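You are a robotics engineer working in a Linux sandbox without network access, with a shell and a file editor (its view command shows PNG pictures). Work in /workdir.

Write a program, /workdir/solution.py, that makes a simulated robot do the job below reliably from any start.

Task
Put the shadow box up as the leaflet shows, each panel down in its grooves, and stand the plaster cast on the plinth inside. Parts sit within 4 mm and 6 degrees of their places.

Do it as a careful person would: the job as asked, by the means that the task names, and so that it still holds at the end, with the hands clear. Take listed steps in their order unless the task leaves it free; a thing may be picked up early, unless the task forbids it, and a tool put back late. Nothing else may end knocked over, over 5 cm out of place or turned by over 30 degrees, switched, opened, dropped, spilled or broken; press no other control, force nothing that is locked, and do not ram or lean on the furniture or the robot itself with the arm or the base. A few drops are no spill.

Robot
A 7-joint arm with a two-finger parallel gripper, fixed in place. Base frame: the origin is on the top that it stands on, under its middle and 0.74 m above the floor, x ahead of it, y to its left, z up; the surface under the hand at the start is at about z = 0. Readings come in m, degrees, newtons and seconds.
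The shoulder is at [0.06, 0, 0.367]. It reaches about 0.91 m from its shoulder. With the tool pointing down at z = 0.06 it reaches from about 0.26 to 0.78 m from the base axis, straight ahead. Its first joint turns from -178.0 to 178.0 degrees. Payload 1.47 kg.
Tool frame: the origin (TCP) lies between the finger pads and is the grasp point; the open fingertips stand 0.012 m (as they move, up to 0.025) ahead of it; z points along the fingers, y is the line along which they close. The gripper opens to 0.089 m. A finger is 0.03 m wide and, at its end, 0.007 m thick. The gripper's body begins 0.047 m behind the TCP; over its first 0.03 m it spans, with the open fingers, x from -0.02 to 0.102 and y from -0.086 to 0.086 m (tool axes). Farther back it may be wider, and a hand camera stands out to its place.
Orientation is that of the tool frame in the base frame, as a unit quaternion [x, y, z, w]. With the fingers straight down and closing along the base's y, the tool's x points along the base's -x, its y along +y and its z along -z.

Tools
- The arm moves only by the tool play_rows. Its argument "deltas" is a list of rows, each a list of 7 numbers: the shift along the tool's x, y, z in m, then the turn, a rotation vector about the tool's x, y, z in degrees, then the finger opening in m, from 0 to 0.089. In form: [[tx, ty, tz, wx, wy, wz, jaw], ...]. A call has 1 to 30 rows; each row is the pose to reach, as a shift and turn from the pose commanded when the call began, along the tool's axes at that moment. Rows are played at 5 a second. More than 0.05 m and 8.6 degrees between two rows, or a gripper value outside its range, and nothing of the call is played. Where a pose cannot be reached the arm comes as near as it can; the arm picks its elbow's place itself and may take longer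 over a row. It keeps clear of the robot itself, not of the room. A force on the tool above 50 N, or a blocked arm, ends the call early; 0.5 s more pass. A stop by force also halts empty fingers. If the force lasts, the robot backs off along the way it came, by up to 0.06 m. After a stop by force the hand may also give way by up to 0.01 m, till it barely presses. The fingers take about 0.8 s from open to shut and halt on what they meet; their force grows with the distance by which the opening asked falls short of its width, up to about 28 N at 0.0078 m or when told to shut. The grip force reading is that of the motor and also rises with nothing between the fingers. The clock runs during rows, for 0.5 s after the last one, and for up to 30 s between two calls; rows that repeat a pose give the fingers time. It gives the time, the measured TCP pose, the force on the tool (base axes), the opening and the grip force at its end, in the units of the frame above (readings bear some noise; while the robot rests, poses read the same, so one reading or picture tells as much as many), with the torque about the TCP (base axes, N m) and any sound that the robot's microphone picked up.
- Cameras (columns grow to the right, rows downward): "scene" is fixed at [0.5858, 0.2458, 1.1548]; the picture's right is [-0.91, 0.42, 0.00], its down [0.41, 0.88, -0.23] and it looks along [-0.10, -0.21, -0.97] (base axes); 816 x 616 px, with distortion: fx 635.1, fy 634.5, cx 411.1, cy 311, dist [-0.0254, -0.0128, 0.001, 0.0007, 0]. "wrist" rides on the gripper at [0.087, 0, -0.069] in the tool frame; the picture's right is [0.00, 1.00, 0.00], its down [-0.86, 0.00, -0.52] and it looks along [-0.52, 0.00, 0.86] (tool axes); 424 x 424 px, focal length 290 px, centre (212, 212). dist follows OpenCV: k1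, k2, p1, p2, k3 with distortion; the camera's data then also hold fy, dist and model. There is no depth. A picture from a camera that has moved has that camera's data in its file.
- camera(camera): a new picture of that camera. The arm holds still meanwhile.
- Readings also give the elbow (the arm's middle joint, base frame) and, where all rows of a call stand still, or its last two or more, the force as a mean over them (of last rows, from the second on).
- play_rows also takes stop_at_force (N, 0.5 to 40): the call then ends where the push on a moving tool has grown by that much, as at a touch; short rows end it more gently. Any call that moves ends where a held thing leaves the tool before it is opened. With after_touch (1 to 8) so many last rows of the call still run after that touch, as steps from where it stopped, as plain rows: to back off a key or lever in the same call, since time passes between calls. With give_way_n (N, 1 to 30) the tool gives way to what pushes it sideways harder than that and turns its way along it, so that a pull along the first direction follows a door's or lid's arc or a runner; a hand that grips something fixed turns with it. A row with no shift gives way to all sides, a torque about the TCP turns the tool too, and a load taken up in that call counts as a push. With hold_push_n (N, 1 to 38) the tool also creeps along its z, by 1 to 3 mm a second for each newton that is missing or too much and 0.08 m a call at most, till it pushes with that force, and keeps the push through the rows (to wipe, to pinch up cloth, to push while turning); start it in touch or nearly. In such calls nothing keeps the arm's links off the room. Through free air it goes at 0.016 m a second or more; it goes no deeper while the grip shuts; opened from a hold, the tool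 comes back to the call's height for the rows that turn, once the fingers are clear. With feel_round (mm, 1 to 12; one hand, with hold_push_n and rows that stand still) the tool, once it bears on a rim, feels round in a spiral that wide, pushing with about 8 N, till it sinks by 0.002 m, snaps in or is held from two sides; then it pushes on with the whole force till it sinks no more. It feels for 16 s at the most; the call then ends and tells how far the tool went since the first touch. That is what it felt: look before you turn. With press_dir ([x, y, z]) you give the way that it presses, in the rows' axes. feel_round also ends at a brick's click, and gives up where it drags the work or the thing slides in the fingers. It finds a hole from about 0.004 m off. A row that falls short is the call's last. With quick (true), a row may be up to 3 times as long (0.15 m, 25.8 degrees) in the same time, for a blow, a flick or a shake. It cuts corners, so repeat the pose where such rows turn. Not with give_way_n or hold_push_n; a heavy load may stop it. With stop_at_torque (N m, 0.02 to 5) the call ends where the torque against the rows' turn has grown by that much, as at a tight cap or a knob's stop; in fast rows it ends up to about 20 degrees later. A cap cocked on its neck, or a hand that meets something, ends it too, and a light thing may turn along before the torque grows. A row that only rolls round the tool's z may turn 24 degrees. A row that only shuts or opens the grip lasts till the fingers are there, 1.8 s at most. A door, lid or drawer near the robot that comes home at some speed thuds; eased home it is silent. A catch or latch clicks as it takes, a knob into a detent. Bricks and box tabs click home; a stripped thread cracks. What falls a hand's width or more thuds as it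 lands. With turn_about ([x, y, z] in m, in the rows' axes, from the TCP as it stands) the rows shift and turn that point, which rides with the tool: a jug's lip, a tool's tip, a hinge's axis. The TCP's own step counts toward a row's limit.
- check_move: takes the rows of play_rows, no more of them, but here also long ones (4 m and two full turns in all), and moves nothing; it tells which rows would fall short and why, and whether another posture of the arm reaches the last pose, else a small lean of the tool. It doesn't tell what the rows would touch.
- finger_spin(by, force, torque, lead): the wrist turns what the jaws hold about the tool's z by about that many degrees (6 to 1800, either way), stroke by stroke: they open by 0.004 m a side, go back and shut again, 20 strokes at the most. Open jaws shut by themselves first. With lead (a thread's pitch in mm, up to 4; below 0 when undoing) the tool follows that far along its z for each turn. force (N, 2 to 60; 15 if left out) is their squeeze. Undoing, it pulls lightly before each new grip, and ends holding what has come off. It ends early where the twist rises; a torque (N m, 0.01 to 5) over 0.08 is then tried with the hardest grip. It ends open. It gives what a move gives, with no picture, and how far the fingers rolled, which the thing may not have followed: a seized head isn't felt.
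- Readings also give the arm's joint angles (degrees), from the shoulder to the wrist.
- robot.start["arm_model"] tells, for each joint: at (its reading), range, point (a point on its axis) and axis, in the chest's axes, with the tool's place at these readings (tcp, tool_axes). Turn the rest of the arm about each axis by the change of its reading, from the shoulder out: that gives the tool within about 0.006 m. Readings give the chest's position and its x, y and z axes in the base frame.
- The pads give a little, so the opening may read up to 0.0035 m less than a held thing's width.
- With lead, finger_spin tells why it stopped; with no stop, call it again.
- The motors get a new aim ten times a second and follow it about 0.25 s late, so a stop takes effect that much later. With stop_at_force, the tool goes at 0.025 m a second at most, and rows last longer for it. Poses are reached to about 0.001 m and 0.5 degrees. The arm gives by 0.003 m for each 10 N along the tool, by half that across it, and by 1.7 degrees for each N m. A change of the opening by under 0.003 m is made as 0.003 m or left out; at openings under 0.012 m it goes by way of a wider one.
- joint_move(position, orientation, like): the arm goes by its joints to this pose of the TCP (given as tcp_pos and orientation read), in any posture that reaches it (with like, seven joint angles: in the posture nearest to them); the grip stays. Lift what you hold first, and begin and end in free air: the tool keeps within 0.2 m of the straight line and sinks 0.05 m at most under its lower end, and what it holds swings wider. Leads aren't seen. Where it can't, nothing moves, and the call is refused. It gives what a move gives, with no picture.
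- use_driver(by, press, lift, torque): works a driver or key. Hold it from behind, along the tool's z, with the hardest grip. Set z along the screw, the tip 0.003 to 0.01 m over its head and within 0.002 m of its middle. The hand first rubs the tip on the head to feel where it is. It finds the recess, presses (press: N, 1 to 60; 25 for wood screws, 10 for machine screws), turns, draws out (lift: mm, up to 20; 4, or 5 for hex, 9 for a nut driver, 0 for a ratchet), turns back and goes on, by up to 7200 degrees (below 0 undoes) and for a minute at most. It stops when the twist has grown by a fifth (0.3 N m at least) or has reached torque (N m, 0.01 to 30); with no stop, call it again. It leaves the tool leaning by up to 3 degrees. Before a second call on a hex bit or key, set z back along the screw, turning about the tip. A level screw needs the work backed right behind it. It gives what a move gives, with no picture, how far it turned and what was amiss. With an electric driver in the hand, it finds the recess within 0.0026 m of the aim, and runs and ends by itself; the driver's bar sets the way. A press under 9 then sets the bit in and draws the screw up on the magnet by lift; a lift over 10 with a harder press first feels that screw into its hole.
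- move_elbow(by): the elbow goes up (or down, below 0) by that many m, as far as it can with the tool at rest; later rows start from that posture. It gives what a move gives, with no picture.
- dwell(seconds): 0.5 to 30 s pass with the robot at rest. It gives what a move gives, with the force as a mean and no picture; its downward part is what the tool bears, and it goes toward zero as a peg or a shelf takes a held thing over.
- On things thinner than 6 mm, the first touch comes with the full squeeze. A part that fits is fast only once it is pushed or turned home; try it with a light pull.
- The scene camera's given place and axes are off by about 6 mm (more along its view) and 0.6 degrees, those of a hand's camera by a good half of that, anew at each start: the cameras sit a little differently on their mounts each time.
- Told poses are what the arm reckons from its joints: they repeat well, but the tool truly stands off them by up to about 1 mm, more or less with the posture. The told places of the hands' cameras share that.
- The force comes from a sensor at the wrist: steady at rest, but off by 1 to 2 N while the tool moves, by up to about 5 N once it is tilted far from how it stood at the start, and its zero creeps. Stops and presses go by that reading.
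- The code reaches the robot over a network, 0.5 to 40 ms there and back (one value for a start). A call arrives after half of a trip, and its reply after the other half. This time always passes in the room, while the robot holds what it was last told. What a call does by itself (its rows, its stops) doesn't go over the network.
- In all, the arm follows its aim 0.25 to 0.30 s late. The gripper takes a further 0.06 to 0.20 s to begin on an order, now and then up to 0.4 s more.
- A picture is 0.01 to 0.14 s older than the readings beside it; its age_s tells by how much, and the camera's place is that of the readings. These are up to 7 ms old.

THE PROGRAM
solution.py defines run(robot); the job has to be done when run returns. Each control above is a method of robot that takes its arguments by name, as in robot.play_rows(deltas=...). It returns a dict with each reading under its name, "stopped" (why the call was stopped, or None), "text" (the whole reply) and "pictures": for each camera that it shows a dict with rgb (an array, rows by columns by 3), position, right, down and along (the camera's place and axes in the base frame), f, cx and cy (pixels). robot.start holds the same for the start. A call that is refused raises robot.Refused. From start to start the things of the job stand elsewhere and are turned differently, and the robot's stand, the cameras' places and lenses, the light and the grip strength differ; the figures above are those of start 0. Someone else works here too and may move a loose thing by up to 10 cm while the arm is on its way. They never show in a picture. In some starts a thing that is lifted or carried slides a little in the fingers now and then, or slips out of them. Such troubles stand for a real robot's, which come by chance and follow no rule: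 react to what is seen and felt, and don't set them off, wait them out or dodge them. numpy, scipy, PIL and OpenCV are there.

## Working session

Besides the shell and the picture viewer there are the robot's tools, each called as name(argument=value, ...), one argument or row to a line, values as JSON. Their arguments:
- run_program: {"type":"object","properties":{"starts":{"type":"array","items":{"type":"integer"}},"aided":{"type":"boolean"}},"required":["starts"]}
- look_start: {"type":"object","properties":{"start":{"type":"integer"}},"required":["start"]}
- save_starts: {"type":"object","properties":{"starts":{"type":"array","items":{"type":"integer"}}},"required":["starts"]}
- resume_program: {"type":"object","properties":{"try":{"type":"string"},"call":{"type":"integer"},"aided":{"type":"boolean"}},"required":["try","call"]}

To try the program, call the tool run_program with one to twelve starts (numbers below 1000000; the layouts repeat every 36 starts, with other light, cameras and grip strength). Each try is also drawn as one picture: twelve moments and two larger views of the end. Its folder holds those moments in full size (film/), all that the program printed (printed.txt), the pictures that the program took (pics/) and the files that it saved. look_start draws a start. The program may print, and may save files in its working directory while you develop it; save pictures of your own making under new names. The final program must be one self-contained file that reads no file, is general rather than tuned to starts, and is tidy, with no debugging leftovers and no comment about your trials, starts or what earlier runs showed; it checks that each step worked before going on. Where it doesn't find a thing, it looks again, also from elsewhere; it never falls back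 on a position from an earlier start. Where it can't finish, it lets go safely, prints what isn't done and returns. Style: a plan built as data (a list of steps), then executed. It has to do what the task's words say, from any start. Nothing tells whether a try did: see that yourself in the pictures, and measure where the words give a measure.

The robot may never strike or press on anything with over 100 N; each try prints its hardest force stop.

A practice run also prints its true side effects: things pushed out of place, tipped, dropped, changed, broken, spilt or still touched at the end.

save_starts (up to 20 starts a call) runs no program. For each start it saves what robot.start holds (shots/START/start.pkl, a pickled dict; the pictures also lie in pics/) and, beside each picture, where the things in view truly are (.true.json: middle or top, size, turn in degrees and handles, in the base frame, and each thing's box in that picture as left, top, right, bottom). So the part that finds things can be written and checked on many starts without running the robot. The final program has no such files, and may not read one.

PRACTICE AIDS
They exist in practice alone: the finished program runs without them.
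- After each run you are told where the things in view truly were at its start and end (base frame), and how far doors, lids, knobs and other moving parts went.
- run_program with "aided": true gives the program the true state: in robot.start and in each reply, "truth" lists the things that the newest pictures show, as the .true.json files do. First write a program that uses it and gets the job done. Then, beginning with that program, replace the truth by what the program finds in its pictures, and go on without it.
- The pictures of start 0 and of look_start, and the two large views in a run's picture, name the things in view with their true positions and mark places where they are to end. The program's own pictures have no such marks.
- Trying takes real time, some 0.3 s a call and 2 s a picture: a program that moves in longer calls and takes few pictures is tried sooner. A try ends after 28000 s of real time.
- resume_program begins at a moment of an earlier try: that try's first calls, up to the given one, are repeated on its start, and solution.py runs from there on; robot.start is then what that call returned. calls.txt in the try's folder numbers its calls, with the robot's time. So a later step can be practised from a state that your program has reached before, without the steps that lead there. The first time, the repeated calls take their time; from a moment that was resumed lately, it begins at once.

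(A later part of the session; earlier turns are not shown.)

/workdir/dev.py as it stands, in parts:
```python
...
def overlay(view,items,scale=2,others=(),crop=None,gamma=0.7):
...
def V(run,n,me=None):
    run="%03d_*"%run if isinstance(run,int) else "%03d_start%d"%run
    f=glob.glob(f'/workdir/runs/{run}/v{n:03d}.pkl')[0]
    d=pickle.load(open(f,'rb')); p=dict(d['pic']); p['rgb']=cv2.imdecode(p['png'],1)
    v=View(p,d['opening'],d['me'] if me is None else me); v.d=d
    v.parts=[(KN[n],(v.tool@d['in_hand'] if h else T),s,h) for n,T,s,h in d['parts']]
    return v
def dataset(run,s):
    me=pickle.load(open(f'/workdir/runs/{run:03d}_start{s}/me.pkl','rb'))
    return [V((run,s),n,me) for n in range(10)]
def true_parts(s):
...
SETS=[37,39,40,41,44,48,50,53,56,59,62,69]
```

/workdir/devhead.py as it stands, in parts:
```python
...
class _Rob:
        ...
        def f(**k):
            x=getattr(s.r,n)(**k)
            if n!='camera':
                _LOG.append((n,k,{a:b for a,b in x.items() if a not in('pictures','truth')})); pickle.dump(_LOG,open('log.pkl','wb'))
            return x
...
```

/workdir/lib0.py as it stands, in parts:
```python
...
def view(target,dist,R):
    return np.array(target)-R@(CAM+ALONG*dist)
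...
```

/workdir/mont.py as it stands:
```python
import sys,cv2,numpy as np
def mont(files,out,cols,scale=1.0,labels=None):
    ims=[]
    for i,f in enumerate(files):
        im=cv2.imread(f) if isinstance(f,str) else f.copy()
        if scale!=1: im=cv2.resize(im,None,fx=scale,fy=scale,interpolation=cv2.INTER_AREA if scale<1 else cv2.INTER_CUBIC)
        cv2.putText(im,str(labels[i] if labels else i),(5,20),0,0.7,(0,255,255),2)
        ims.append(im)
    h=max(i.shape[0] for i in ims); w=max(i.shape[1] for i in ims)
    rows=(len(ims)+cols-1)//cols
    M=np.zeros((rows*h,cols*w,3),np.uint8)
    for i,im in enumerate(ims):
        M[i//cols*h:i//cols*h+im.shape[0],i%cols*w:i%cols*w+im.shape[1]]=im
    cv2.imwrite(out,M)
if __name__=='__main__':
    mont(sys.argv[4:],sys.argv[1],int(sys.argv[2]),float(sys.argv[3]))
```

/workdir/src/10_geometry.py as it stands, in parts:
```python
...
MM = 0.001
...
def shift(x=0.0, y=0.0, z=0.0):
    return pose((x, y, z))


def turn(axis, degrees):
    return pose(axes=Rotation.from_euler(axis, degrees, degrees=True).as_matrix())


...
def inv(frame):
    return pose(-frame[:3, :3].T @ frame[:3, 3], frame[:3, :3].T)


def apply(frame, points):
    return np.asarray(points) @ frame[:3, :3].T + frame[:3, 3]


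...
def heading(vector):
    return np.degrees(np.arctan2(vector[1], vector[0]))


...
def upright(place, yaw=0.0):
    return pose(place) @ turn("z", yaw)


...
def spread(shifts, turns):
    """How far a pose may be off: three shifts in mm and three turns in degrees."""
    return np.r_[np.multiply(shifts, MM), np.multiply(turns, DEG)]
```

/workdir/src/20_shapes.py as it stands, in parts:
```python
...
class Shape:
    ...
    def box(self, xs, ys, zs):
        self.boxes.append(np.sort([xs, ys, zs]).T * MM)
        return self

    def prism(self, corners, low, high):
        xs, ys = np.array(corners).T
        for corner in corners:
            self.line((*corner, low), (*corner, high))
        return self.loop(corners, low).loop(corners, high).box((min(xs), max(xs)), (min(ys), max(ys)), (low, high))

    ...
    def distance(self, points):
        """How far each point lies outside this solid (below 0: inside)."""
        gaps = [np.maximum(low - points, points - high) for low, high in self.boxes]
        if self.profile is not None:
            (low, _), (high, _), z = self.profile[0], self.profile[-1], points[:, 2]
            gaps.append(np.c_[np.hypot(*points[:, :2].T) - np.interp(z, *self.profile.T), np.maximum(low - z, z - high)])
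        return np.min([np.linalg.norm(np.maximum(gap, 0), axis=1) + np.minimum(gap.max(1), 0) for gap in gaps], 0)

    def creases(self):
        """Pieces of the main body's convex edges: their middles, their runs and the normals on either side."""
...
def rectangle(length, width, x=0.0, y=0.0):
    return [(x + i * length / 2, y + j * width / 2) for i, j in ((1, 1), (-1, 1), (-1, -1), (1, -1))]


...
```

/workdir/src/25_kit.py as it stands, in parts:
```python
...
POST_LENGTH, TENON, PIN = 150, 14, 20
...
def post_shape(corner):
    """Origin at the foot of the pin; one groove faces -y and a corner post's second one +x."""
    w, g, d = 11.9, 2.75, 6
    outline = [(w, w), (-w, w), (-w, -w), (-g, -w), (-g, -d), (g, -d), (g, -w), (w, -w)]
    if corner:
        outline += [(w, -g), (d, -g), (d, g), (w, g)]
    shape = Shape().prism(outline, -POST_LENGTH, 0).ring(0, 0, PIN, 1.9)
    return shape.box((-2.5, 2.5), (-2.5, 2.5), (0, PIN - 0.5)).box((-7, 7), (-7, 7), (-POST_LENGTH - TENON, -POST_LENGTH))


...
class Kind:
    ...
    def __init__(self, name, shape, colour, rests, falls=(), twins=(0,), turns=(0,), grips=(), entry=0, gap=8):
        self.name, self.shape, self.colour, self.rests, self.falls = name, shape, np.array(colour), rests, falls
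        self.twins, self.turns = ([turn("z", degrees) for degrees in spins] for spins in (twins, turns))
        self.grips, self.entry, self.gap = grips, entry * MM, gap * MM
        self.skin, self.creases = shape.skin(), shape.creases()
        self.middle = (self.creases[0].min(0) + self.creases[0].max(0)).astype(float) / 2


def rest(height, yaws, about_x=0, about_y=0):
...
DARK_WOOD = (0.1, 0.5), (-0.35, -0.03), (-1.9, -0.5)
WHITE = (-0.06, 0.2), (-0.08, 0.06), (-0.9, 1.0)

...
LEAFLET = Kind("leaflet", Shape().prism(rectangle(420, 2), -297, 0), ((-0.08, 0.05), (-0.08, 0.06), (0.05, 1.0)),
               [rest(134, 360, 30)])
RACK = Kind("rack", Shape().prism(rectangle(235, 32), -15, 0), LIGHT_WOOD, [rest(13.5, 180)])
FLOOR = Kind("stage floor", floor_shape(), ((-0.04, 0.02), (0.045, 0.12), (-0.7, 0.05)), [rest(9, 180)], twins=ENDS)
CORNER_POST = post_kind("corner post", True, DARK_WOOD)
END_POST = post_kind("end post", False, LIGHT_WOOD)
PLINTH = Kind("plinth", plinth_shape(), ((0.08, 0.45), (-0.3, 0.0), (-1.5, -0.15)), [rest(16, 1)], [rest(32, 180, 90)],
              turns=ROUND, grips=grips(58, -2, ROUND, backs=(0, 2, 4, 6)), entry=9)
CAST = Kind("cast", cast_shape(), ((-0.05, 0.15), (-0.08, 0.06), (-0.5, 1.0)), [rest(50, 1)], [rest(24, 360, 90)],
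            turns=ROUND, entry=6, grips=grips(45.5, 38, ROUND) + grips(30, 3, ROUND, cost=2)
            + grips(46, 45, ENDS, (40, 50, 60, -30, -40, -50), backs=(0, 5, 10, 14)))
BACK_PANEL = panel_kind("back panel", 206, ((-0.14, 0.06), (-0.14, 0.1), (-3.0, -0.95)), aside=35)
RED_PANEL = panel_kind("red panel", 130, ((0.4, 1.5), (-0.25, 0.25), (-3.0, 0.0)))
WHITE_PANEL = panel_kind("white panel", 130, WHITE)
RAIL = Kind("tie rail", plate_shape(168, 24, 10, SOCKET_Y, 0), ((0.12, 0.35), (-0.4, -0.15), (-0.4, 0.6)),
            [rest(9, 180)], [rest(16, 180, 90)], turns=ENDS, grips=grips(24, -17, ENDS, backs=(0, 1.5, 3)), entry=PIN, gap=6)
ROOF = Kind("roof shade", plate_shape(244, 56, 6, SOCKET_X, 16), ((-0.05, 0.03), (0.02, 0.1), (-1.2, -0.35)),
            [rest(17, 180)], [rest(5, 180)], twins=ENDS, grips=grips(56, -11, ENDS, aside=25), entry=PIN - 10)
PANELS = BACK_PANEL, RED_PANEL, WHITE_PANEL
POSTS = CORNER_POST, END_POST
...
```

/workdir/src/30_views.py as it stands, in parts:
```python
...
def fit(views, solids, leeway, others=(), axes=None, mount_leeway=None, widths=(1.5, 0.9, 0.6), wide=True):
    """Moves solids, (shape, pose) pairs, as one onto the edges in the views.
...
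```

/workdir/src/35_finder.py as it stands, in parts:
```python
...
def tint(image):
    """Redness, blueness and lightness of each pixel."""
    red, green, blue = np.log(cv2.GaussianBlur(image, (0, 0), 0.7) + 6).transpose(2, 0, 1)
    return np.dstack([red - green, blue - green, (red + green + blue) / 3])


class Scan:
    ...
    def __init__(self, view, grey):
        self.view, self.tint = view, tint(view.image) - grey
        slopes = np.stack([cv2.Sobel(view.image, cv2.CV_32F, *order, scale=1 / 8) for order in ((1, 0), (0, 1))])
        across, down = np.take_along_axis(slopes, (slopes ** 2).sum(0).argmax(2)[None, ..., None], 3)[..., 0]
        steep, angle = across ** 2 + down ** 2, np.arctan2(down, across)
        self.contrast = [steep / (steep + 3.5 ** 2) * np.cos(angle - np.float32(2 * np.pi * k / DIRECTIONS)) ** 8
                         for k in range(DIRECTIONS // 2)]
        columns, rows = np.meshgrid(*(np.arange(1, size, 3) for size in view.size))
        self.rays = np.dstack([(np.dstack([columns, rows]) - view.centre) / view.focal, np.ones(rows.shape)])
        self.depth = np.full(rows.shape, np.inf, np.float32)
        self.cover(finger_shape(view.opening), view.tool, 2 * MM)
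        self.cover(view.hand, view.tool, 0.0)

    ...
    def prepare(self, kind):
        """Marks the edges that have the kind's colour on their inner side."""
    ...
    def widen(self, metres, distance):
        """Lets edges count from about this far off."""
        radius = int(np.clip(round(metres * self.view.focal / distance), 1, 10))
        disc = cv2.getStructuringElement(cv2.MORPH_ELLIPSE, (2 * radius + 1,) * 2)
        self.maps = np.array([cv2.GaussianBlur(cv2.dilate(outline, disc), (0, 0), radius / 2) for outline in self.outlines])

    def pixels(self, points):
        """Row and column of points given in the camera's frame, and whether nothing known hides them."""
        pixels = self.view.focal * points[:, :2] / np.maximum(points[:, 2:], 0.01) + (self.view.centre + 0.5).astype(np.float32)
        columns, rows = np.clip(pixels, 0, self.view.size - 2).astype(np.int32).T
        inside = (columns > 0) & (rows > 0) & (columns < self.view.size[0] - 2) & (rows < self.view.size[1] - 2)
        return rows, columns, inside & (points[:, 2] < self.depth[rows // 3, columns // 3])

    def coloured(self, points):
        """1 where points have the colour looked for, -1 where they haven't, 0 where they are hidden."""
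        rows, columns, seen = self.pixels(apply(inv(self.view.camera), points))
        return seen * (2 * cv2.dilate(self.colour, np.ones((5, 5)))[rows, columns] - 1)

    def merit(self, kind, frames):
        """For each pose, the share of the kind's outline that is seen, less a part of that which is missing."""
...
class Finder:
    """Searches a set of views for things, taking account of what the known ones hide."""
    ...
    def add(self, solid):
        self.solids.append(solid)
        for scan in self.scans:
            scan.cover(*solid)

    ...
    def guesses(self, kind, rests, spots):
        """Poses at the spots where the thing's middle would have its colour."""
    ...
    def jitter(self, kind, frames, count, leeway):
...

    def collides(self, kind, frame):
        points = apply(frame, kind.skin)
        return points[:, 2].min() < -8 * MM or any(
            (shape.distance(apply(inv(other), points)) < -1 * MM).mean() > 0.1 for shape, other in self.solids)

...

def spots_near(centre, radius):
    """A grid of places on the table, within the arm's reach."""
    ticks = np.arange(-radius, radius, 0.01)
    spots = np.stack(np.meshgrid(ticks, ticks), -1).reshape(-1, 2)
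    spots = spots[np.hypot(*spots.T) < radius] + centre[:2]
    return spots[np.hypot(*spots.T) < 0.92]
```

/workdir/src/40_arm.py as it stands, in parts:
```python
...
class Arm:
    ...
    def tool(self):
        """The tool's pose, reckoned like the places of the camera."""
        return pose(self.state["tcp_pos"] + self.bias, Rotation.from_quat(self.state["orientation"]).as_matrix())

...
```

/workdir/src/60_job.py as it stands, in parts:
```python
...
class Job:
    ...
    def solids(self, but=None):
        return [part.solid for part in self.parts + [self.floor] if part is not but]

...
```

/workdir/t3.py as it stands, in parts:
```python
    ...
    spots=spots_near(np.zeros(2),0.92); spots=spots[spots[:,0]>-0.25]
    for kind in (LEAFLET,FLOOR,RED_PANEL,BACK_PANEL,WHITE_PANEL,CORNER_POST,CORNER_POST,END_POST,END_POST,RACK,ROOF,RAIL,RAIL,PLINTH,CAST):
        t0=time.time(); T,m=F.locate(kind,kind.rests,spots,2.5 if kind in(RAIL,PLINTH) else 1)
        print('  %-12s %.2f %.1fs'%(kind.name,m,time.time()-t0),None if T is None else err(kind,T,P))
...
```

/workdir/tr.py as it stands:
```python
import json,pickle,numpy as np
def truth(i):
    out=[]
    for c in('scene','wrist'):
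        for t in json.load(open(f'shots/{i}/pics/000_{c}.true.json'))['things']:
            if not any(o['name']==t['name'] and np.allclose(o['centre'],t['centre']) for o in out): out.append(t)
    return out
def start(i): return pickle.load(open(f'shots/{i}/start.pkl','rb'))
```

View /workdir/tmp/a.png

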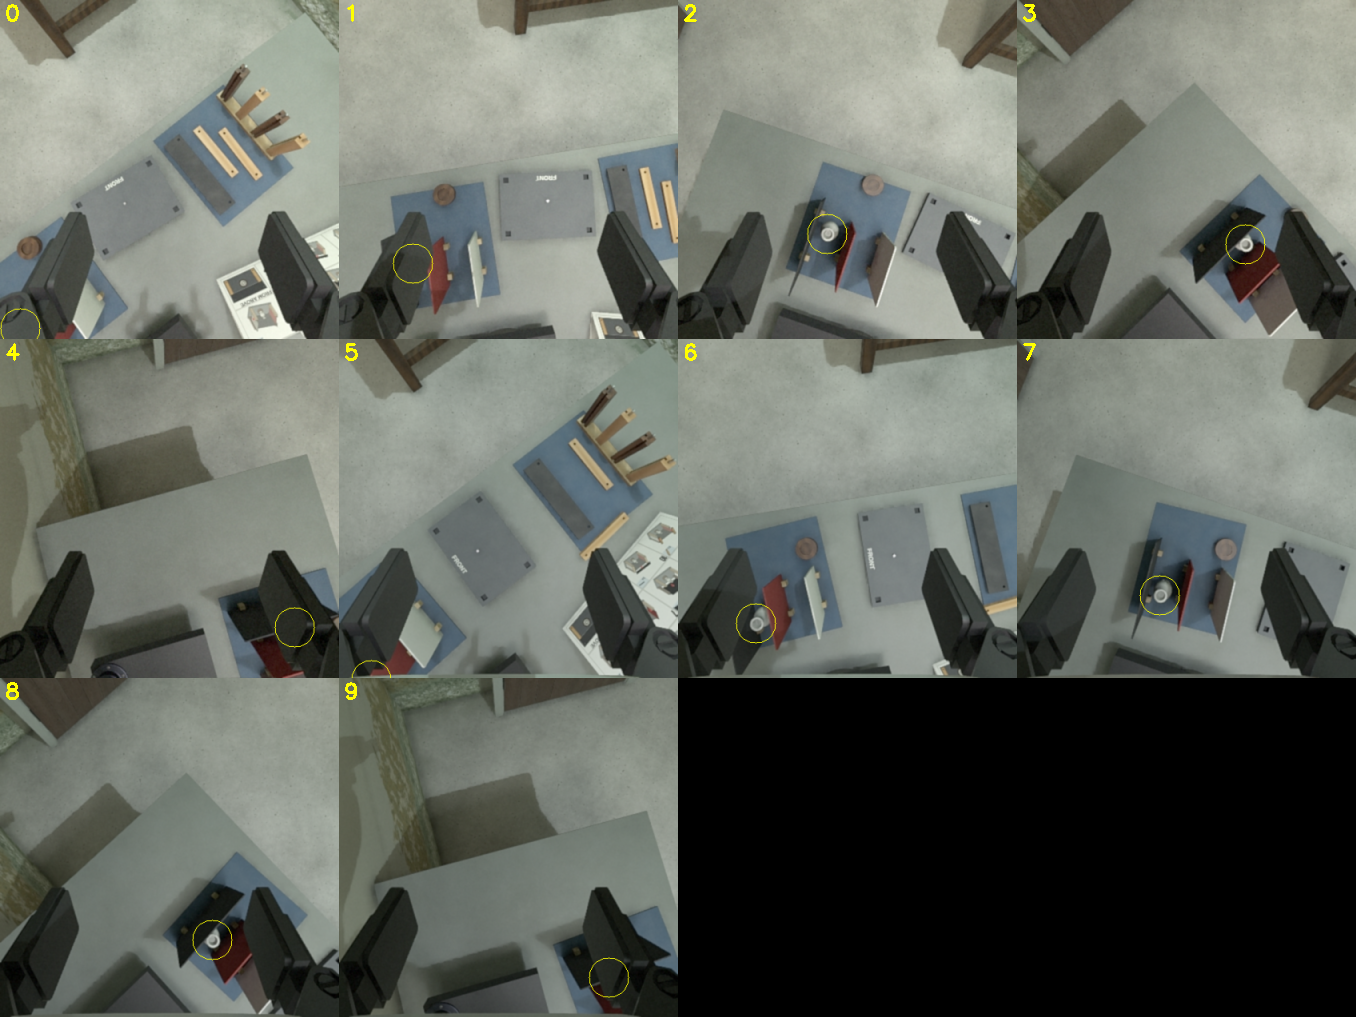

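```bash
cd /workdir && python - <<'E'
p='src/25_kit.py'; s=open(p).read()
s=s.replace("((-0.05, 0.15), (-0.08, 0.06), (-0.5, 1.0))","WHITE").replace("WHITE = (-0.06, 0.2), (-0.08, 0.06), (-0.9, 1.0)","WHITE = (-0.06, 0.2), (-0.08, 0.06), (-1.1, 1.0)")
s=s.replace("        self.middle = (self.creases[0].min(0) + self.creases[0].max(0)).astype(float) / 2\n","""        self.middle = (self.creases[0].min(0) + self.creases[0].max(0)).astype(float) / 2
        self.core = self.middle + 0.6 * (self.creases[0][np.linspace(0, len(self.creases[0]) - 1, 12).astype(int)] - self.middle)
""")
open(p,'w').write(s)
p='src/35_finder.py'; s=open(p).read()
old=s[s.index('    def collides('):s.index('def spots_near')]
new='''    def free(self, kind, frames):
        """Which poses keep the thing out of the table and out of the known things."""
        points = (frames[:, None, :3] @ np.c_[kind.core, np.ones(len(kind.core))][..., None])[..., 0]
        inside = points[..., 2] < -2 * MM
        for shape, frame in self.solids:
            inside |= shape.distance(apply(inv(frame), points.reshape(-1, 3))).reshape(inside.shape) < 1.5 * MM
        return inside.mean(1) < 0.2

    def locate(self, kind, rests, spots, slack=1.0):
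        """The likeliest pose of a thing of this kind, and its merit; slack widens the heights and tilts tried."""
        for scan in self.scans:
            scan.prepare(kind)
        frames = self.guesses(kind, rests, spots)
        leeway = spread((4, 4, 1.5 * slack), (1.5 * slack, 1.5 * slack, 4))
        for blur, keep, count, scale in ((7, 400, 30, 1), (4, 100, 60, 0.7), (2.5, 30, 100, 0.4), (1.5, 12, 100, 0.2), (1.5, 4, 1, 0)):
            merits = self.merits(kind, frames, blur * MM)
            best = np.argsort(-merits)[:3000]
            best = best[self.free(kind, frames[best])]
            if not len(best):
                return None, 0.0
            cells = np.rint(frames[best, :2] @ np.r_[kind.middle, 1] / 0.02).astype(int) @ [1000, 1]
            best = best[np.tril(cells[:, None] == cells, -1).sum(1) < keep // 4][:keep]
            frames = self.jitter(kind, frames[best], count, leeway * scale)
        return frames[0], merits[best[0]]


'''
s=s.replace(old,new); open(p,'w').write(s)
E
export OMP_NUM_THREADS=1 OPENBLAS_NUM_THREADS=1; python t3.py 37 39 40 41 44 48 > tmp/o1 & python t3.py 50 53 56 59 62 69 > tmp/o2; wait; cat tmp/o1 tmp/o2 > tmp/o; for k in leaflet floor 'red p' 'back p' 'white p' corner 'end p' rack roof rail plinth cast; do echo "$k: $(grep "$k" tmp/o | cut -c16-20 | tr -d '\n')"; done; grep -E "set|BAD|None|leaflet" tmp/o
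```

```text
leaflet: 1.57 0.37 0.49 0.54 0.73 0.58 1.72 1.63 0.56 0.70 0.60 0.62 
floor: 2.25 2.10 2.79 2.11 2.23 2.31 1.64 2.72 2.27 2.15 2.43 2.67 
red p: 1.28 1.34 1.42 1.42 1.47 1.43 1.13 1.35 1.53 1.44 1.37 1.24 
back p: 0.99 0.90 1.23 1.13 0.97 1.09 0.76 1.08 1.32 1.07 1.14 1.09 
white p: 1.88 2.22 2.25 2.17 2.25 2.30 1.86 2.16 2.37 2.03 2.15 2.12 
corner: 1.95 1.63 1.74 1.61 1.72 1.64 1.70 1.13 1.30 1.09 1.65 1.53 1.90 1.75 1.94 1.74 1.62 1.58 1.62 1.15 1.66 1.43 1.67 1.57 
end p: 1.87 1.64 1.70 1.54 1.69 1.51 1.76 1.41 1.33 1.26 1.70 1.25 1.86 1.66 1.95 1.81 1.79 1.59 1.59 1.01 1.70 1.48 1.76 1.73 
rack: 1.71 1.24 1.22 1.13 0.85 1.11 1.74 1.58 1.19 0.97 1.09 1.26 
roof: 2.42 2.25 2.69 2.04 1.85 2.21 2.46 3.13 1.85 2.23 2.24 2.28 
rail: 2.51 0.87 2.54 2.16 2.15 1.80 2.10 1.15 1.74 1.76 2.17 1.37 2.33 0.76 2.61 0.85 2.11 1.39 1.87 1.36 2.16 1.84 2.14 1.19 
plinth: 1.38 2.20 1.48 1.86 1.73 1.87 1.83 1.55 1.81 2.36 1.60 2.37 
cast: 1.35 1.19 1.33 1.60 0.13 1.07 1.41 0.85 1.22 1.47 0.84 1.09 
set 37 1.6
  leaflet      1.57 9.6s at [ 369. -328.  136.]
  tie rail     0.87 1.3s BAD d43.3 dz4.0 yaw-1.0 tilt 11/0
set 39 1.4
  leaflet      0.37 6.2s at [  60. -447.  136.]
set 40 1.5
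  leaflet      0.49 7.3s at [  25. -456.  132.]
set 41 1.6
  leaflet      0.54 9.4s at [ 487. -439.  135.]
set 44 1.7
  leaflet      0.73 9.5s at [ 487. -455.  138.]
  cast         0.13 4.3s BAD d390.7 dz-3.4 yaw0.0 tilt 4/0
set 48 1.6
  leaflet      0.58 9.1s at [  27. -460.  131.]
set 50 1.8
  leaflet      1.72 9.5s at [ 377. -313.  138.]
  tie rail     0.76 1.3s BAD d56.9 dz2.9 yaw-0.5 tilt 8/0
set 53 1.4
  leaflet      1.63 6.0s at [ 398. -332.  135.]
  tie rail     0.85 1.6s BAD d63.3 dz5.6 yaw0.6 tilt 3/0
  cast         0.85 3.6s BAD d10.2 dz30.4 yaw0.0 tilt 4/95
set 56 1.4
  leaflet      0.56 8.6s at [ 478. -310.  133.]
set 59 1.7
  leaflet      0.70 8.3s at [ 490. -434.  130.]
  corner post  1.15 1.8s BAD d64.8 dz-5.7 yaw2.0 tilt 2/0
  end post     1.01 1.8s BAD d22.9 dz0.5 yaw2.8 tilt 5/0
set 62 1.7
  leaflet      0.60 10.1s at [ 489. -379.  133.]
  cast         0.84 3.4s BAD d8.6 dz25.9 yaw0.0 tilt 7/81
set 69 1.4
  leaflet      0.62 8.0s at [  49. -473.  135.]
```

```bash
cd /workdir && cat > tmp/a.py <<'E'
import sys; sys.path.insert(0,'/workdir')
from dev import *
ims=[]
for s,ns in ((59,(0,1,2,6)),(50,(3,4,2,6)),(41,(0,1,2,3))):
    vs=dataset(13,s)
    for n in ns: ims.append(overlay(vs[n],[(k.shape,T) for k,T,t in true_parts(s) if k in POSTS and s==59 and n==6],1))
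mont(ims,'/workdir/tmp/a.png',4,0.9)
from tr import truth
for t in truth(59%36):
    if 'post' in t['name']: print(t)
E
python tmp/a.py
```

```text
{'name': 'corner post', 'centre': [0.475, -0.634, 0.099], 'size': [0.024, 0.024, 0.184], 'yaw': 90.0, 'tilt': 0, 'foot_top_z': [0.007, 0.191], 'box': [289, 415, 322, 440]}
{'name': 'corner post', 'centre': [0.345, -0.634, 0.099], 'size': [0.024, 0.024, 0.184], 'yaw': 90.0, 'tilt': 0, 'foot_top_z': [0.007, 0.191], 'box': [251, 350, 288, 383]}
{'name': 'end post', 'centre': [0.41, -0.634, 0.099], 'size': [0.024, 0.024, 0.184], 'yaw': 90.0, 'tilt': 0, 'foot_top_z': [0.007, 0.191], 'box': [269, 382, 305, 412]}
{'name': 'end post', 'centre': [0.28, -0.634, 0.099], 'size': [0.024, 0.024, 0.184], 'yaw': 90.0, 'tilt': 0, 'foot_top_z': [0.007, 0.191], 'box': [234, 319, 272, 352]}
```

View /workdir/tmp/a.png

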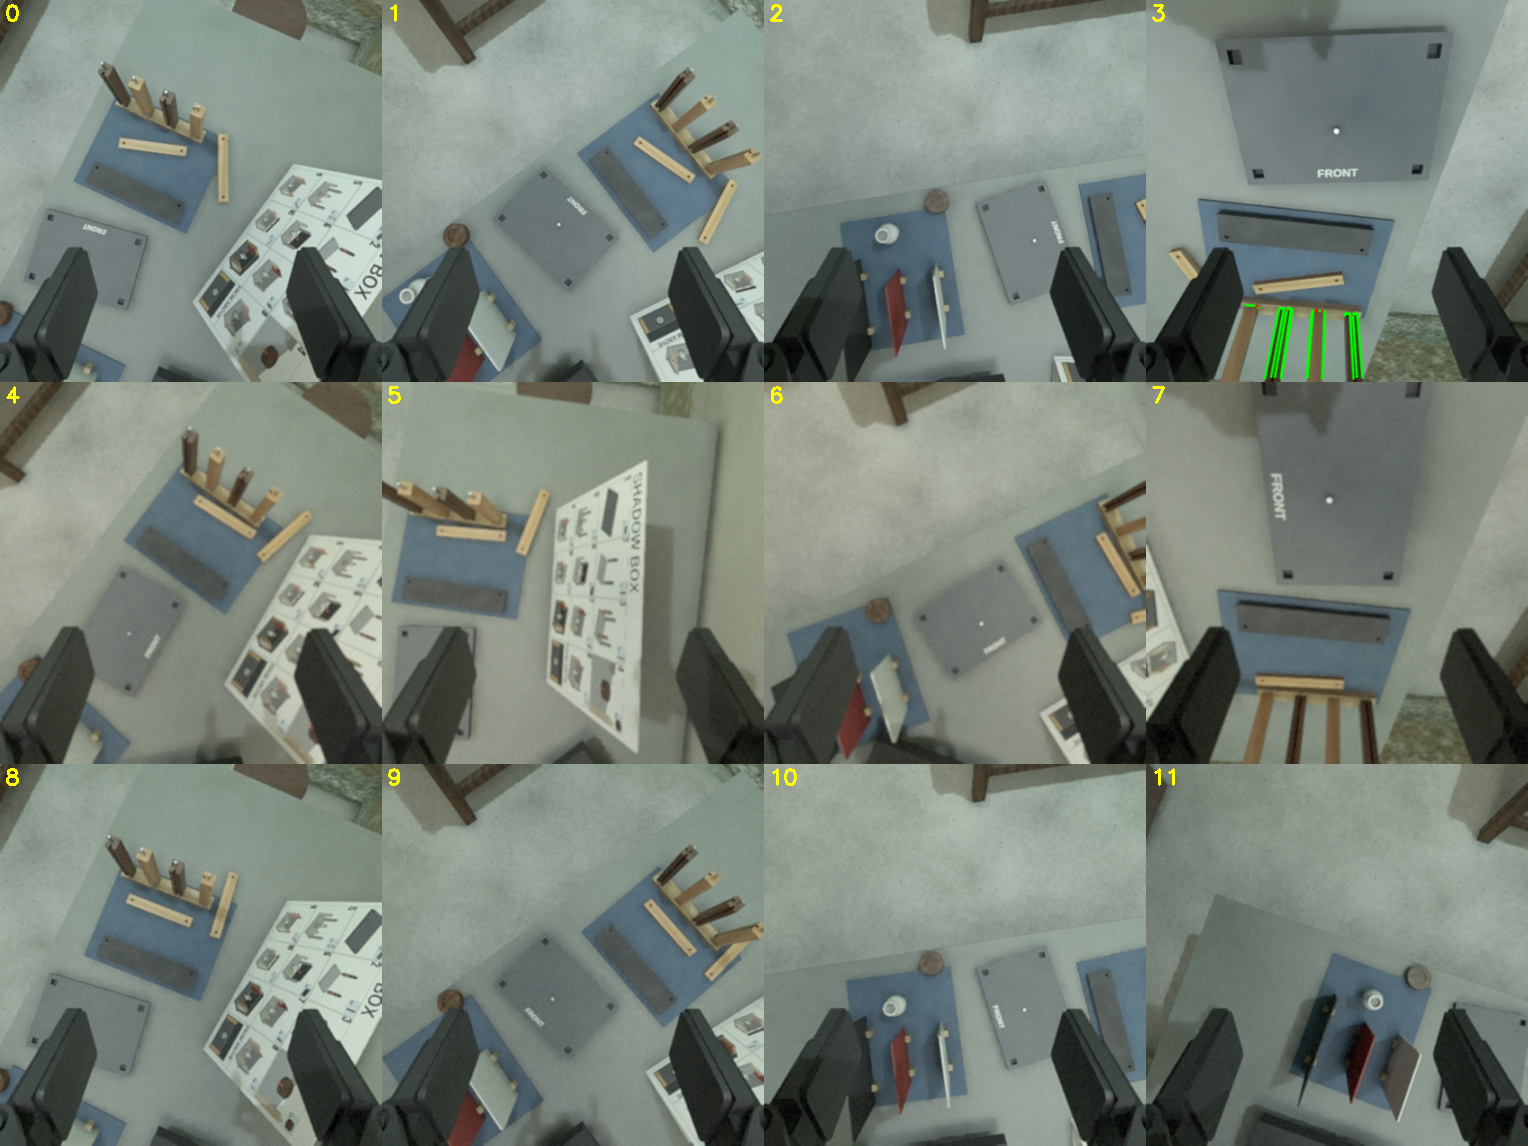

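```bash
cd /workdir && cat > tmp/a.py <<'E'
import sys; sys.path.insert(0,'/workdir')
from dev import *
s=44;vs=dataset(13,s); P=true_parts(s); T=[T for k,T,t in P if k is CAST][0]
grey=np.median(np.concatenate([tint(v.image)[:280:4,::4].reshape(-1,3) for v in vs[:6]]),0)
F=Finder(vs,grey,[(k.shape,T) for k,T,t in P if k in PANELS])
for sc in F.scans:
    sc.prepare(CAST); sc.widen(0.002,0.55); c=apply(T,CAST.middle)[None]
    print(sc.coloured(c),sc.merit(CAST,T[None]),sc.tint[sc.pixels(apply(inv(sc.view.camera),c))[:2]])
sc=F.scans[3]
cv2.imwrite('/workdir/tmp/a.png',cv2.resize(np.hstack([overlay(sc.view,[],1)[200:400,150:350],cv2.cvtColor((sc.colour*255).astype(np.uint8),cv2.COLOR_GRAY2BGR)[200:400,150:350],cv2.cvtColor((np.max(sc.outlines,0)*255).astype(np.uint8),cv2.COLOR_GRAY2BGR)[200:400,150:350]]),None,fx=2,fy=2))
E
python tmp/a.py
```

```text
[0.] [0.] [[-0.06 -0.   -0.81]]
[0.] [0.] [[-0.04  0.01 -0.86]]
[0.] [0.] [[-0.03 -0.01 -1.12]]
[1.] [0.51] [[0.04 0.04 0.25]]
[1.] [0.28] [[ 0.04  0.06 -0.55]]
[-0.] [0.] [[-0.01 -0.07 -1.65]]
[0.] [0.] [[-0.01  0.02 -0.16]]
[-0.] [0.] [[-0.2   0.27 -0.43]]
[-0.] [0.] [[ 0.79 -0.02 -0.99]]
[0.] [0.] [[-0.03 -0.02  0.19]]
```

View /workdir/tmp/a.png

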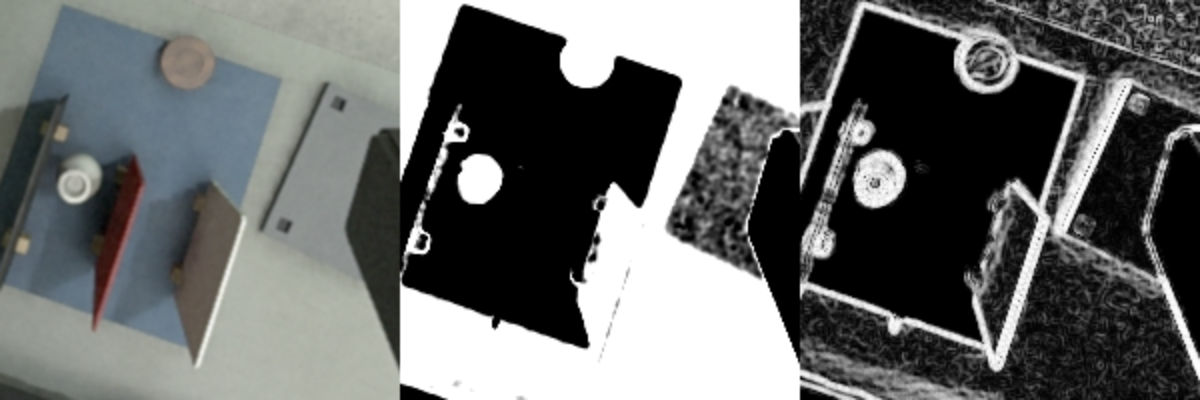

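```bash
cd /workdir && python - <<'E'
p='src/35_finder.py'; s=open(p).read()
s=s.replace("""        slopes = np.stack([cv2.Sobel(view.image, cv2.CV_32F, *order, scale=1 / 8) for order in ((1, 0), (0, 1))])""","""        smooth = cv2.GaussianBlur(view.image, (0, 0), 0.7)
        slopes = np.stack([cv2.Sobel(smooth, cv2.CV_32F, *order, scale=1 / 8) for order in ((1, 0), (0, 1))])""")
s=s.replace("steep, angle = across ** 2 + down ** 2, np.arctan2(down, across)","steep, angle = (across ** 2 + down ** 2) ** 2, np.arctan2(down, across)").replace("steep / (steep + 3.5 ** 2)","steep / (steep + 3.5 ** 4)")
s=s.replace("(7, 400, 30, 1)","(7, 800, 16, 1)")
s=s.replace("def locate(self, kind, rests, spots, slack=1.0)","def locate(self, kind, rests, spots, slack=0.6)")
open(p,'w').write(s)
p='t3.py'; s=open(p).read()
s=s.replace("(LEAFLET,FLOOR,RED_PANEL,BACK_PANEL,WHITE_PANEL,CORNER_POST,CORNER_POST,END_POST,END_POST,RACK,ROOF,RAIL,RAIL,PLINTH,CAST)","(FLOOR,RED_PANEL,BACK_PANEL,WHITE_PANEL,END_POST,END_POST,CORNER_POST,CORNER_POST,ROOF,RAIL,RAIL,PLINTH,CAST)")
s=s.replace("T,m=F.locate(kind,kind.rests,spots,2.5 if kind in(RAIL,PLINTH) else 1)","""T,m=F.locate(kind,kind.rests,spots)
        if kind is CAST: T,m=max((T,m),F.locate(kind,kind.falls,spots),key=lambda a:a[1])
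        if kind is ROOF:
            c=np.array([f[:3,3] for sh,f in F.solids[-4:]]); d=np.linalg.svd(c[:,:2]-c[:,:2].mean(0))[2][0]
            F.add((RACK.shape,upright((*c[:,:2].mean(0),0.021),heading(d))))""")
open(p,'w').write(s)
E
cat > t3.sh <<'E'
export OMP_NUM_THREADS=1 OPENBLAS_NUM_THREADS=1; python t3.py 37 39 40 41 44 48 > tmp/o1 & python t3.py 50 53 56 59 62 69 > tmp/o2; wait; cat tmp/o1 tmp/o2 > tmp/o; for k in floor 'red p' 'back p' 'white p' corner 'end p' roof rail plinth cast; do echo "$k: $(grep "$k" tmp/o | cut -c16-20 | tr -d '\n')"; done; grep -E "set|BAD|None|leaflet" tmp/o
E
bash t3.sh; grep -E "cast|rail" tmp/o
```

```text
floor: 2.22 2.18 2.88 2.66 2.52 2.24 1.46 2.71 3.39 2.75 2.73 2.73 
red p: 1.31 1.39 1.46 1.44 1.52 1.44 1.20 1.37 1.52 1.48 1.39 1.28 
back p: 1.05 0.98 1.25 1.17 0.98 1.15 0.79 1.11 1.38 1.15 1.20 1.10 
white p: 1.95 2.32 2.34 2.27 2.30 2.40 2.00 2.17 2.54 2.09 2.20 2.18 
corner: 1.89 1.69 1.80 1.68 1.77 1.69 1.86 1.75 1.68 1.32 1.69 1.59 1.90 1.84 1.88 1.77 1.66 1.66 1.75 1.67 1.78 1.73 1.71 1.62 
end p: 2.02 1.75 1.74 1.63 1.75 1.51 1.83 1.45 1.86 1.32 1.78 1.32 2.04 1.79 2.13 1.87 1.87 1.83 1.90 1.64 1.83 1.77 1.82 1.81 
roof: 2.64 2.56 2.95 2.83 2.84 2.40 2.82 3.41 2.78 3.24 3.10 2.53 
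rail: 2.93 2.79 2.48 2.16 2.17 1.85 2.15 1.25 2.43 2.07 2.18 1.39 2.89 2.39 2.77 2.59 2.58 1.41 2.17 1.39 2.29 1.85 2.15 1.23 
plinth: 1.54 2.36 1.58 2.01 1.85 1.98 2.02 1.62 1.88 2.50 1.72 2.55 
cast: 1.40 1.23 1.37 1.67 0.95 1.10 1.49 1.13 1.29 1.54 1.61 1.10 
set 37 1.8
set 39 1.6
set 40 1.3
set 41 1.2
set 44 1.2
set 48 1.6
set 50 1.7
set 53 1.6
  cast         1.13 35.0s BAD d707.6 dz-1.9 yaw0.0 tilt 92/95
set 56 1.5
set 59 1.2
set 62 1.3
set 69 1.3
  tie rail     2.93 1.6s     d5.2 dz1.1 yaw-0.2 tilt 3/9
  tie rail     2.79 1.7s     d4.0 dz1.2 yaw0.3 tilt 1/0
  cast         1.40 37.5s     d1.4 dz-0.7 yaw0.0 tilt 1/0
  tie rail     2.48 1.5s     d3.0 dz1.0 yaw3.0 tilt 3/0
  tie rail     2.16 1.4s     d2.1 dz1.0 yaw-0.8 tilt 1/0
  cast         1.23 35.1s     d0.8 dz-3.3 yaw0.0 tilt 3/0
  tie rail     2.17 1.6s     d4.3 dz0.1 yaw1.6 tilt 3/0
  tie rail     1.85 1.3s     d4.0 dz-2.5 yaw0.1 tilt 2/4
  cast         1.37 27.1s     d3.9 dz-1.5 yaw0.0 tilt 2/0
  tie rail     2.15 1.2s     d1.6 dz0.3 yaw-1.1 tilt 3/0
  tie rail     1.25 1.2s     d4.4 dz-4.0 yaw-0.2 tilt 1/0
  cast         1.67 33.7s     d1.5 dz-2.3 yaw0.0 tilt 1/0
  tie rail     2.43 1.9s     d6.0 dz0.8 yaw-0.3 tilt 0/0
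  tie rail     2.07 1.8s     d4.8 dz-1.4 yaw-0.6 tilt 3/0
  cast         0.95 35.1s     d3.7 dz-0.9 yaw0.0 tilt 2/0
  tie rail     2.18 1.3s     d3.6 dz1.6 yaw-0.2 tilt 2/0
  tie rail     1.39 1.4s     d2.0 dz-1.7 yaw1.4 tilt 2/6
  cast         1.10 35.7s     d2.5 dz-0.5 yaw0.0 tilt 2/0
  tie rail     2.89 1.9s     d2.9 dz2.3 yaw1.9 tilt 1/0
  tie rail     2.39 2.0s     d1.0 dz1.0 yaw1.5 tilt 4/10
  cast         1.49 36.1s     d0.5 dz-1.0 yaw0.0 tilt 1/0
  tie rail     2.77 1.5s     d3.3 dz1.5 yaw2.3 tilt 1/0
  tie rail     2.59 1.9s     d0.8 dz0.1 yaw-1.0 tilt 1/10
  cast         1.13 35.0s BAD d707.6 dz-1.9 yaw0.0 tilt 92/95
  tie rail     2.58 1.3s     d2.0 dz1.2 yaw-1.9 tilt 3/0
  tie rail     1.41 1.3s     d3.4 dz-1.7 yaw2.9 tilt 2/6
  cast         1.29 28.1s     d1.5 dz-3.1 yaw0.0 tilt 1/0
  tie rail     2.17 1.3s     d3.7 dz0.6 yaw1.7 tilt 2/0
  tie rail     1.39 1.3s     d0.8 dz-1.2 yaw0.4 tilt 1/6
  cast         1.54 33.0s     d1.7 dz-1.6 yaw0.0 tilt 0/0
  tie rail     2.29 1.6s     d1.6 dz0.5 yaw1.7 tilt 2/0
  tie rail     1.85 1.3s     d2.1 dz1.0 yaw-1.3 tilt 3/0
  cast         1.61 34.7s     d4.2 dz1.8 yaw0.0 tilt 90/81
  tie rail     2.15 1.2s     d3.8 dz0.6 yaw-0.1 tilt 1/0
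  tie rail     1.23 1.4s     d2.0 dz0.9 yaw-1.6 tilt 0/15
  cast         1.10 30.7s     d4.5 dz-2.1 yaw0.0 tilt 0/0
```

```bash
cd /workdir && python - <<'E'
p='src/20_shapes.py'; s=open(p).read()
open(p,'w').write(s)
p='src/25_kit.py'; s=open(p).read()
s=s.replace("""    return shape.box((-2.5, 2.5), (-2.5, 2.5), (0, PIN - 0.5)).box((-7, 7), (-7, 7), (-POST_LENGTH - TENON, -POST_LENGTH))""",
"""    return shape.box((-2.5, 2.5), (-2.5, 2.5), (0, PIN - 0.5)).prism(rectangle(14, 14), -POST_LENGTH - TENON, -POST_LENGTH)""")
open(p,'w').write(s)
E
cat > tmp/a.py <<'E'
import sys; sys.path.insert(0,'/workdir')
from dev import *
def sc(r): return r.support-0.4*r.support/max(r.share,1e-3)
for run in ((12,0),(12,6),(12,9),(10,0),(10,6),(11,17)):
    for n in range(10,40):
        try: v=V(run,n)
        except IndexError: break
        if any(h for k,T,s,h in v.parts): continue
        near=[(np.linalg.norm(T[:2,3]-v.tool[:2,3]),i) for i,(k,T,s,h) in enumerate(v.parts) if k in POSTS]
        d,i=min(near)
        if d>0.02: continue
        k,T,s,h=v.parts[i]; others=[(a.shape,b) for j,(a,b,_,_) in enumerate(v.parts) if j!=i]
        T=T@shift(0.002,-0.001,0.003)@turn('z',6)
        rs=[fit([v],[(k.shape,T@tw)],spread((4,4,3),(1,1,6)),others) for tw in k.twins]
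        print(run,n,k.name,'h %.2f'%(v.tool[2,3]-T[2,3]),'built' if s else '',[int(sc(r)) for r in rs],'%.2f'%rs[0].share,'' if np.argmax([sc(r) for r in rs])==0 else 'WRONG')
for s in SETS:
    vs=dataset(13,s); P=true_parts(s)
    for k,T,t in P:
        if k in (FLOOR,ROOF):
            rs=[fit(vs,[(k.shape,T@tw)],spread((3,3,2),(1,1,1)),[(a.shape,b) for a,b,_ in P if a is not k]) for tw in k.twins]
            print(s,k.name,[int(sc(r)) for r in rs],end=' ')
    print()
E
python tmp/a.py
```

```text
(12, 0) 12 corner post h 0.05 built [23, 15, 8, 16] 0.72 
(12, 0) 13 corner post h 0.08  [35, 19, 14, 29] 0.81 
(12, 0) 14 corner post h 0.02  [46, 22, 18, 42] 0.81 
(12, 0) 16 corner post h 0.05 built [46, 28, 22, 39] 0.86 
(12, 0) 17 end post h 0.08  [37, 33, 23, 33] 0.83 
(12, 0) 18 end post h 0.02  [53, 49, 23, 52] 0.81 
(12, 0) 20 end post h 0.05 built [45, 41, 26, 42] 0.86 
(12, 0) 21 end post h 0.08  [38, 30, 33, 28] 0.81 
(12, 0) 22 end post h 0.02  [53, 32, 37, 33] 0.77 
(12, 0) 24 end post h 0.05 built [39, 24, 29, 24] 0.75 
(12, 6) 11 corner post h 0.05 built [41, 33, 29, 37] 0.75 
(12, 6) 12 corner post h 0.08  [28, 25, 17, 22] 0.86 
(12, 6) 13 corner post h 0.02  [39, 34, 21, 27] 0.86 
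(12, 6) 15 corner post h 0.05 built [28, 22, 15, 21] 0.81 
(12, 6) 16 end post h 0.08  [57, 33, 38, 32] 0.88 
(12, 6) 17 end post h 0.02  [80, 43, 47, 43] 0.81 
(12, 9) 11 corner post h 0.05 built [33, 20, 12, 27] 0.80 
(12, 9) 12 corner post h 0.08  [42, 27, 23, 37] 0.89 
(12, 9) 13 corner post h 0.02  [55, 32, 25, 48] 0.89 
(12, 9) 15 corner post h 0.06 built [48, 30, 24, 42] 0.89 
(12, 9) 16 end post h 0.08  [32, 29, 22, 29] 0.78 
(12, 9) 17 end post h 0.02  [55, 51, 29, 52] 0.83 
(12, 9) 19 end post h 0.05 built [49, 46, 29, 47] 0.86 
(12, 9) 20 end post h 0.08  [39, 36, 33, 24] 0.86 
(12, 9) 21 end post h 0.02  [58, 55, 51, 28] 0.84 
(12, 9) 23 end post h 0.05 built [46, 42, 40, 26] 0.85 
(10, 0) 10 corner post h 0.05 built [23, 11, 9, 17] 0.75 
(10, 0) 11 corner post h 0.06  [33, 17, 13, 28] 0.76 
(10, 0) 13 corner post h 0.05 built [43, 24, 18, 37] 0.82 
(10, 0) 14 end post h 0.06  [39, 35, 24, 36] 0.82 
(10, 0) 16 end post h 0.05 built [46, 42, 25, 41] 0.86 
(10, 0) 17 end post h 0.06  [38, 30, 32, 29] 0.76 
(10, 0) 19 end post h 0.05 built [36, 24, 28, 27] 0.72 
(10, 6) 10 corner post h 0.05 built [44, 33, 27, 38] 0.77 
(10, 6) 11 corner post h 0.06  [36, 29, 22, 29] 0.91 
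(10, 6) 13 corner post h 0.05 built [27, 21, 12, 19] 0.79 
(10, 6) 14 end post h 0.06  [65, 42, 44, 42] 0.86 
(10, 6) 17 end post h 0.06 built [72, 44, 47, 43] 0.89 
(10, 6) 18 end post h 0.06  [36, 34, 31, 7] 0.82 
(10, 6) 20 end post h 0.05 built [34, 30, 27, 21] 0.81 
37 stage floor [547, 530] 37 roof shade [170, 155] 
39 stage floor [424, 406] 39 roof shade [118, 98] 
40 stage floor [540, 521] 40 roof shade [155, 137] 
41 stage floor [513, 497] 41 roof shade [143, 113] 
44 stage floor [528, 512] 44 roof shade [164, 141] 
48 stage floor [427, 411] 48 roof shade [180, 166] 
50 stage floor [359, 342] 50 roof shade [137, 117] 
53 stage floor [630, 612] 53 roof shade [216, 193] 
56 stage floor [681, 664] 56 roof shade [227, 211] 
59 stage floor [550, 532] 59 roof shade [200, 168] 
62 stage floor [539, 521] 62 roof shade [185, 168] 
69 stage floor [569, 550] 69 roof shade [128, 116] 
```

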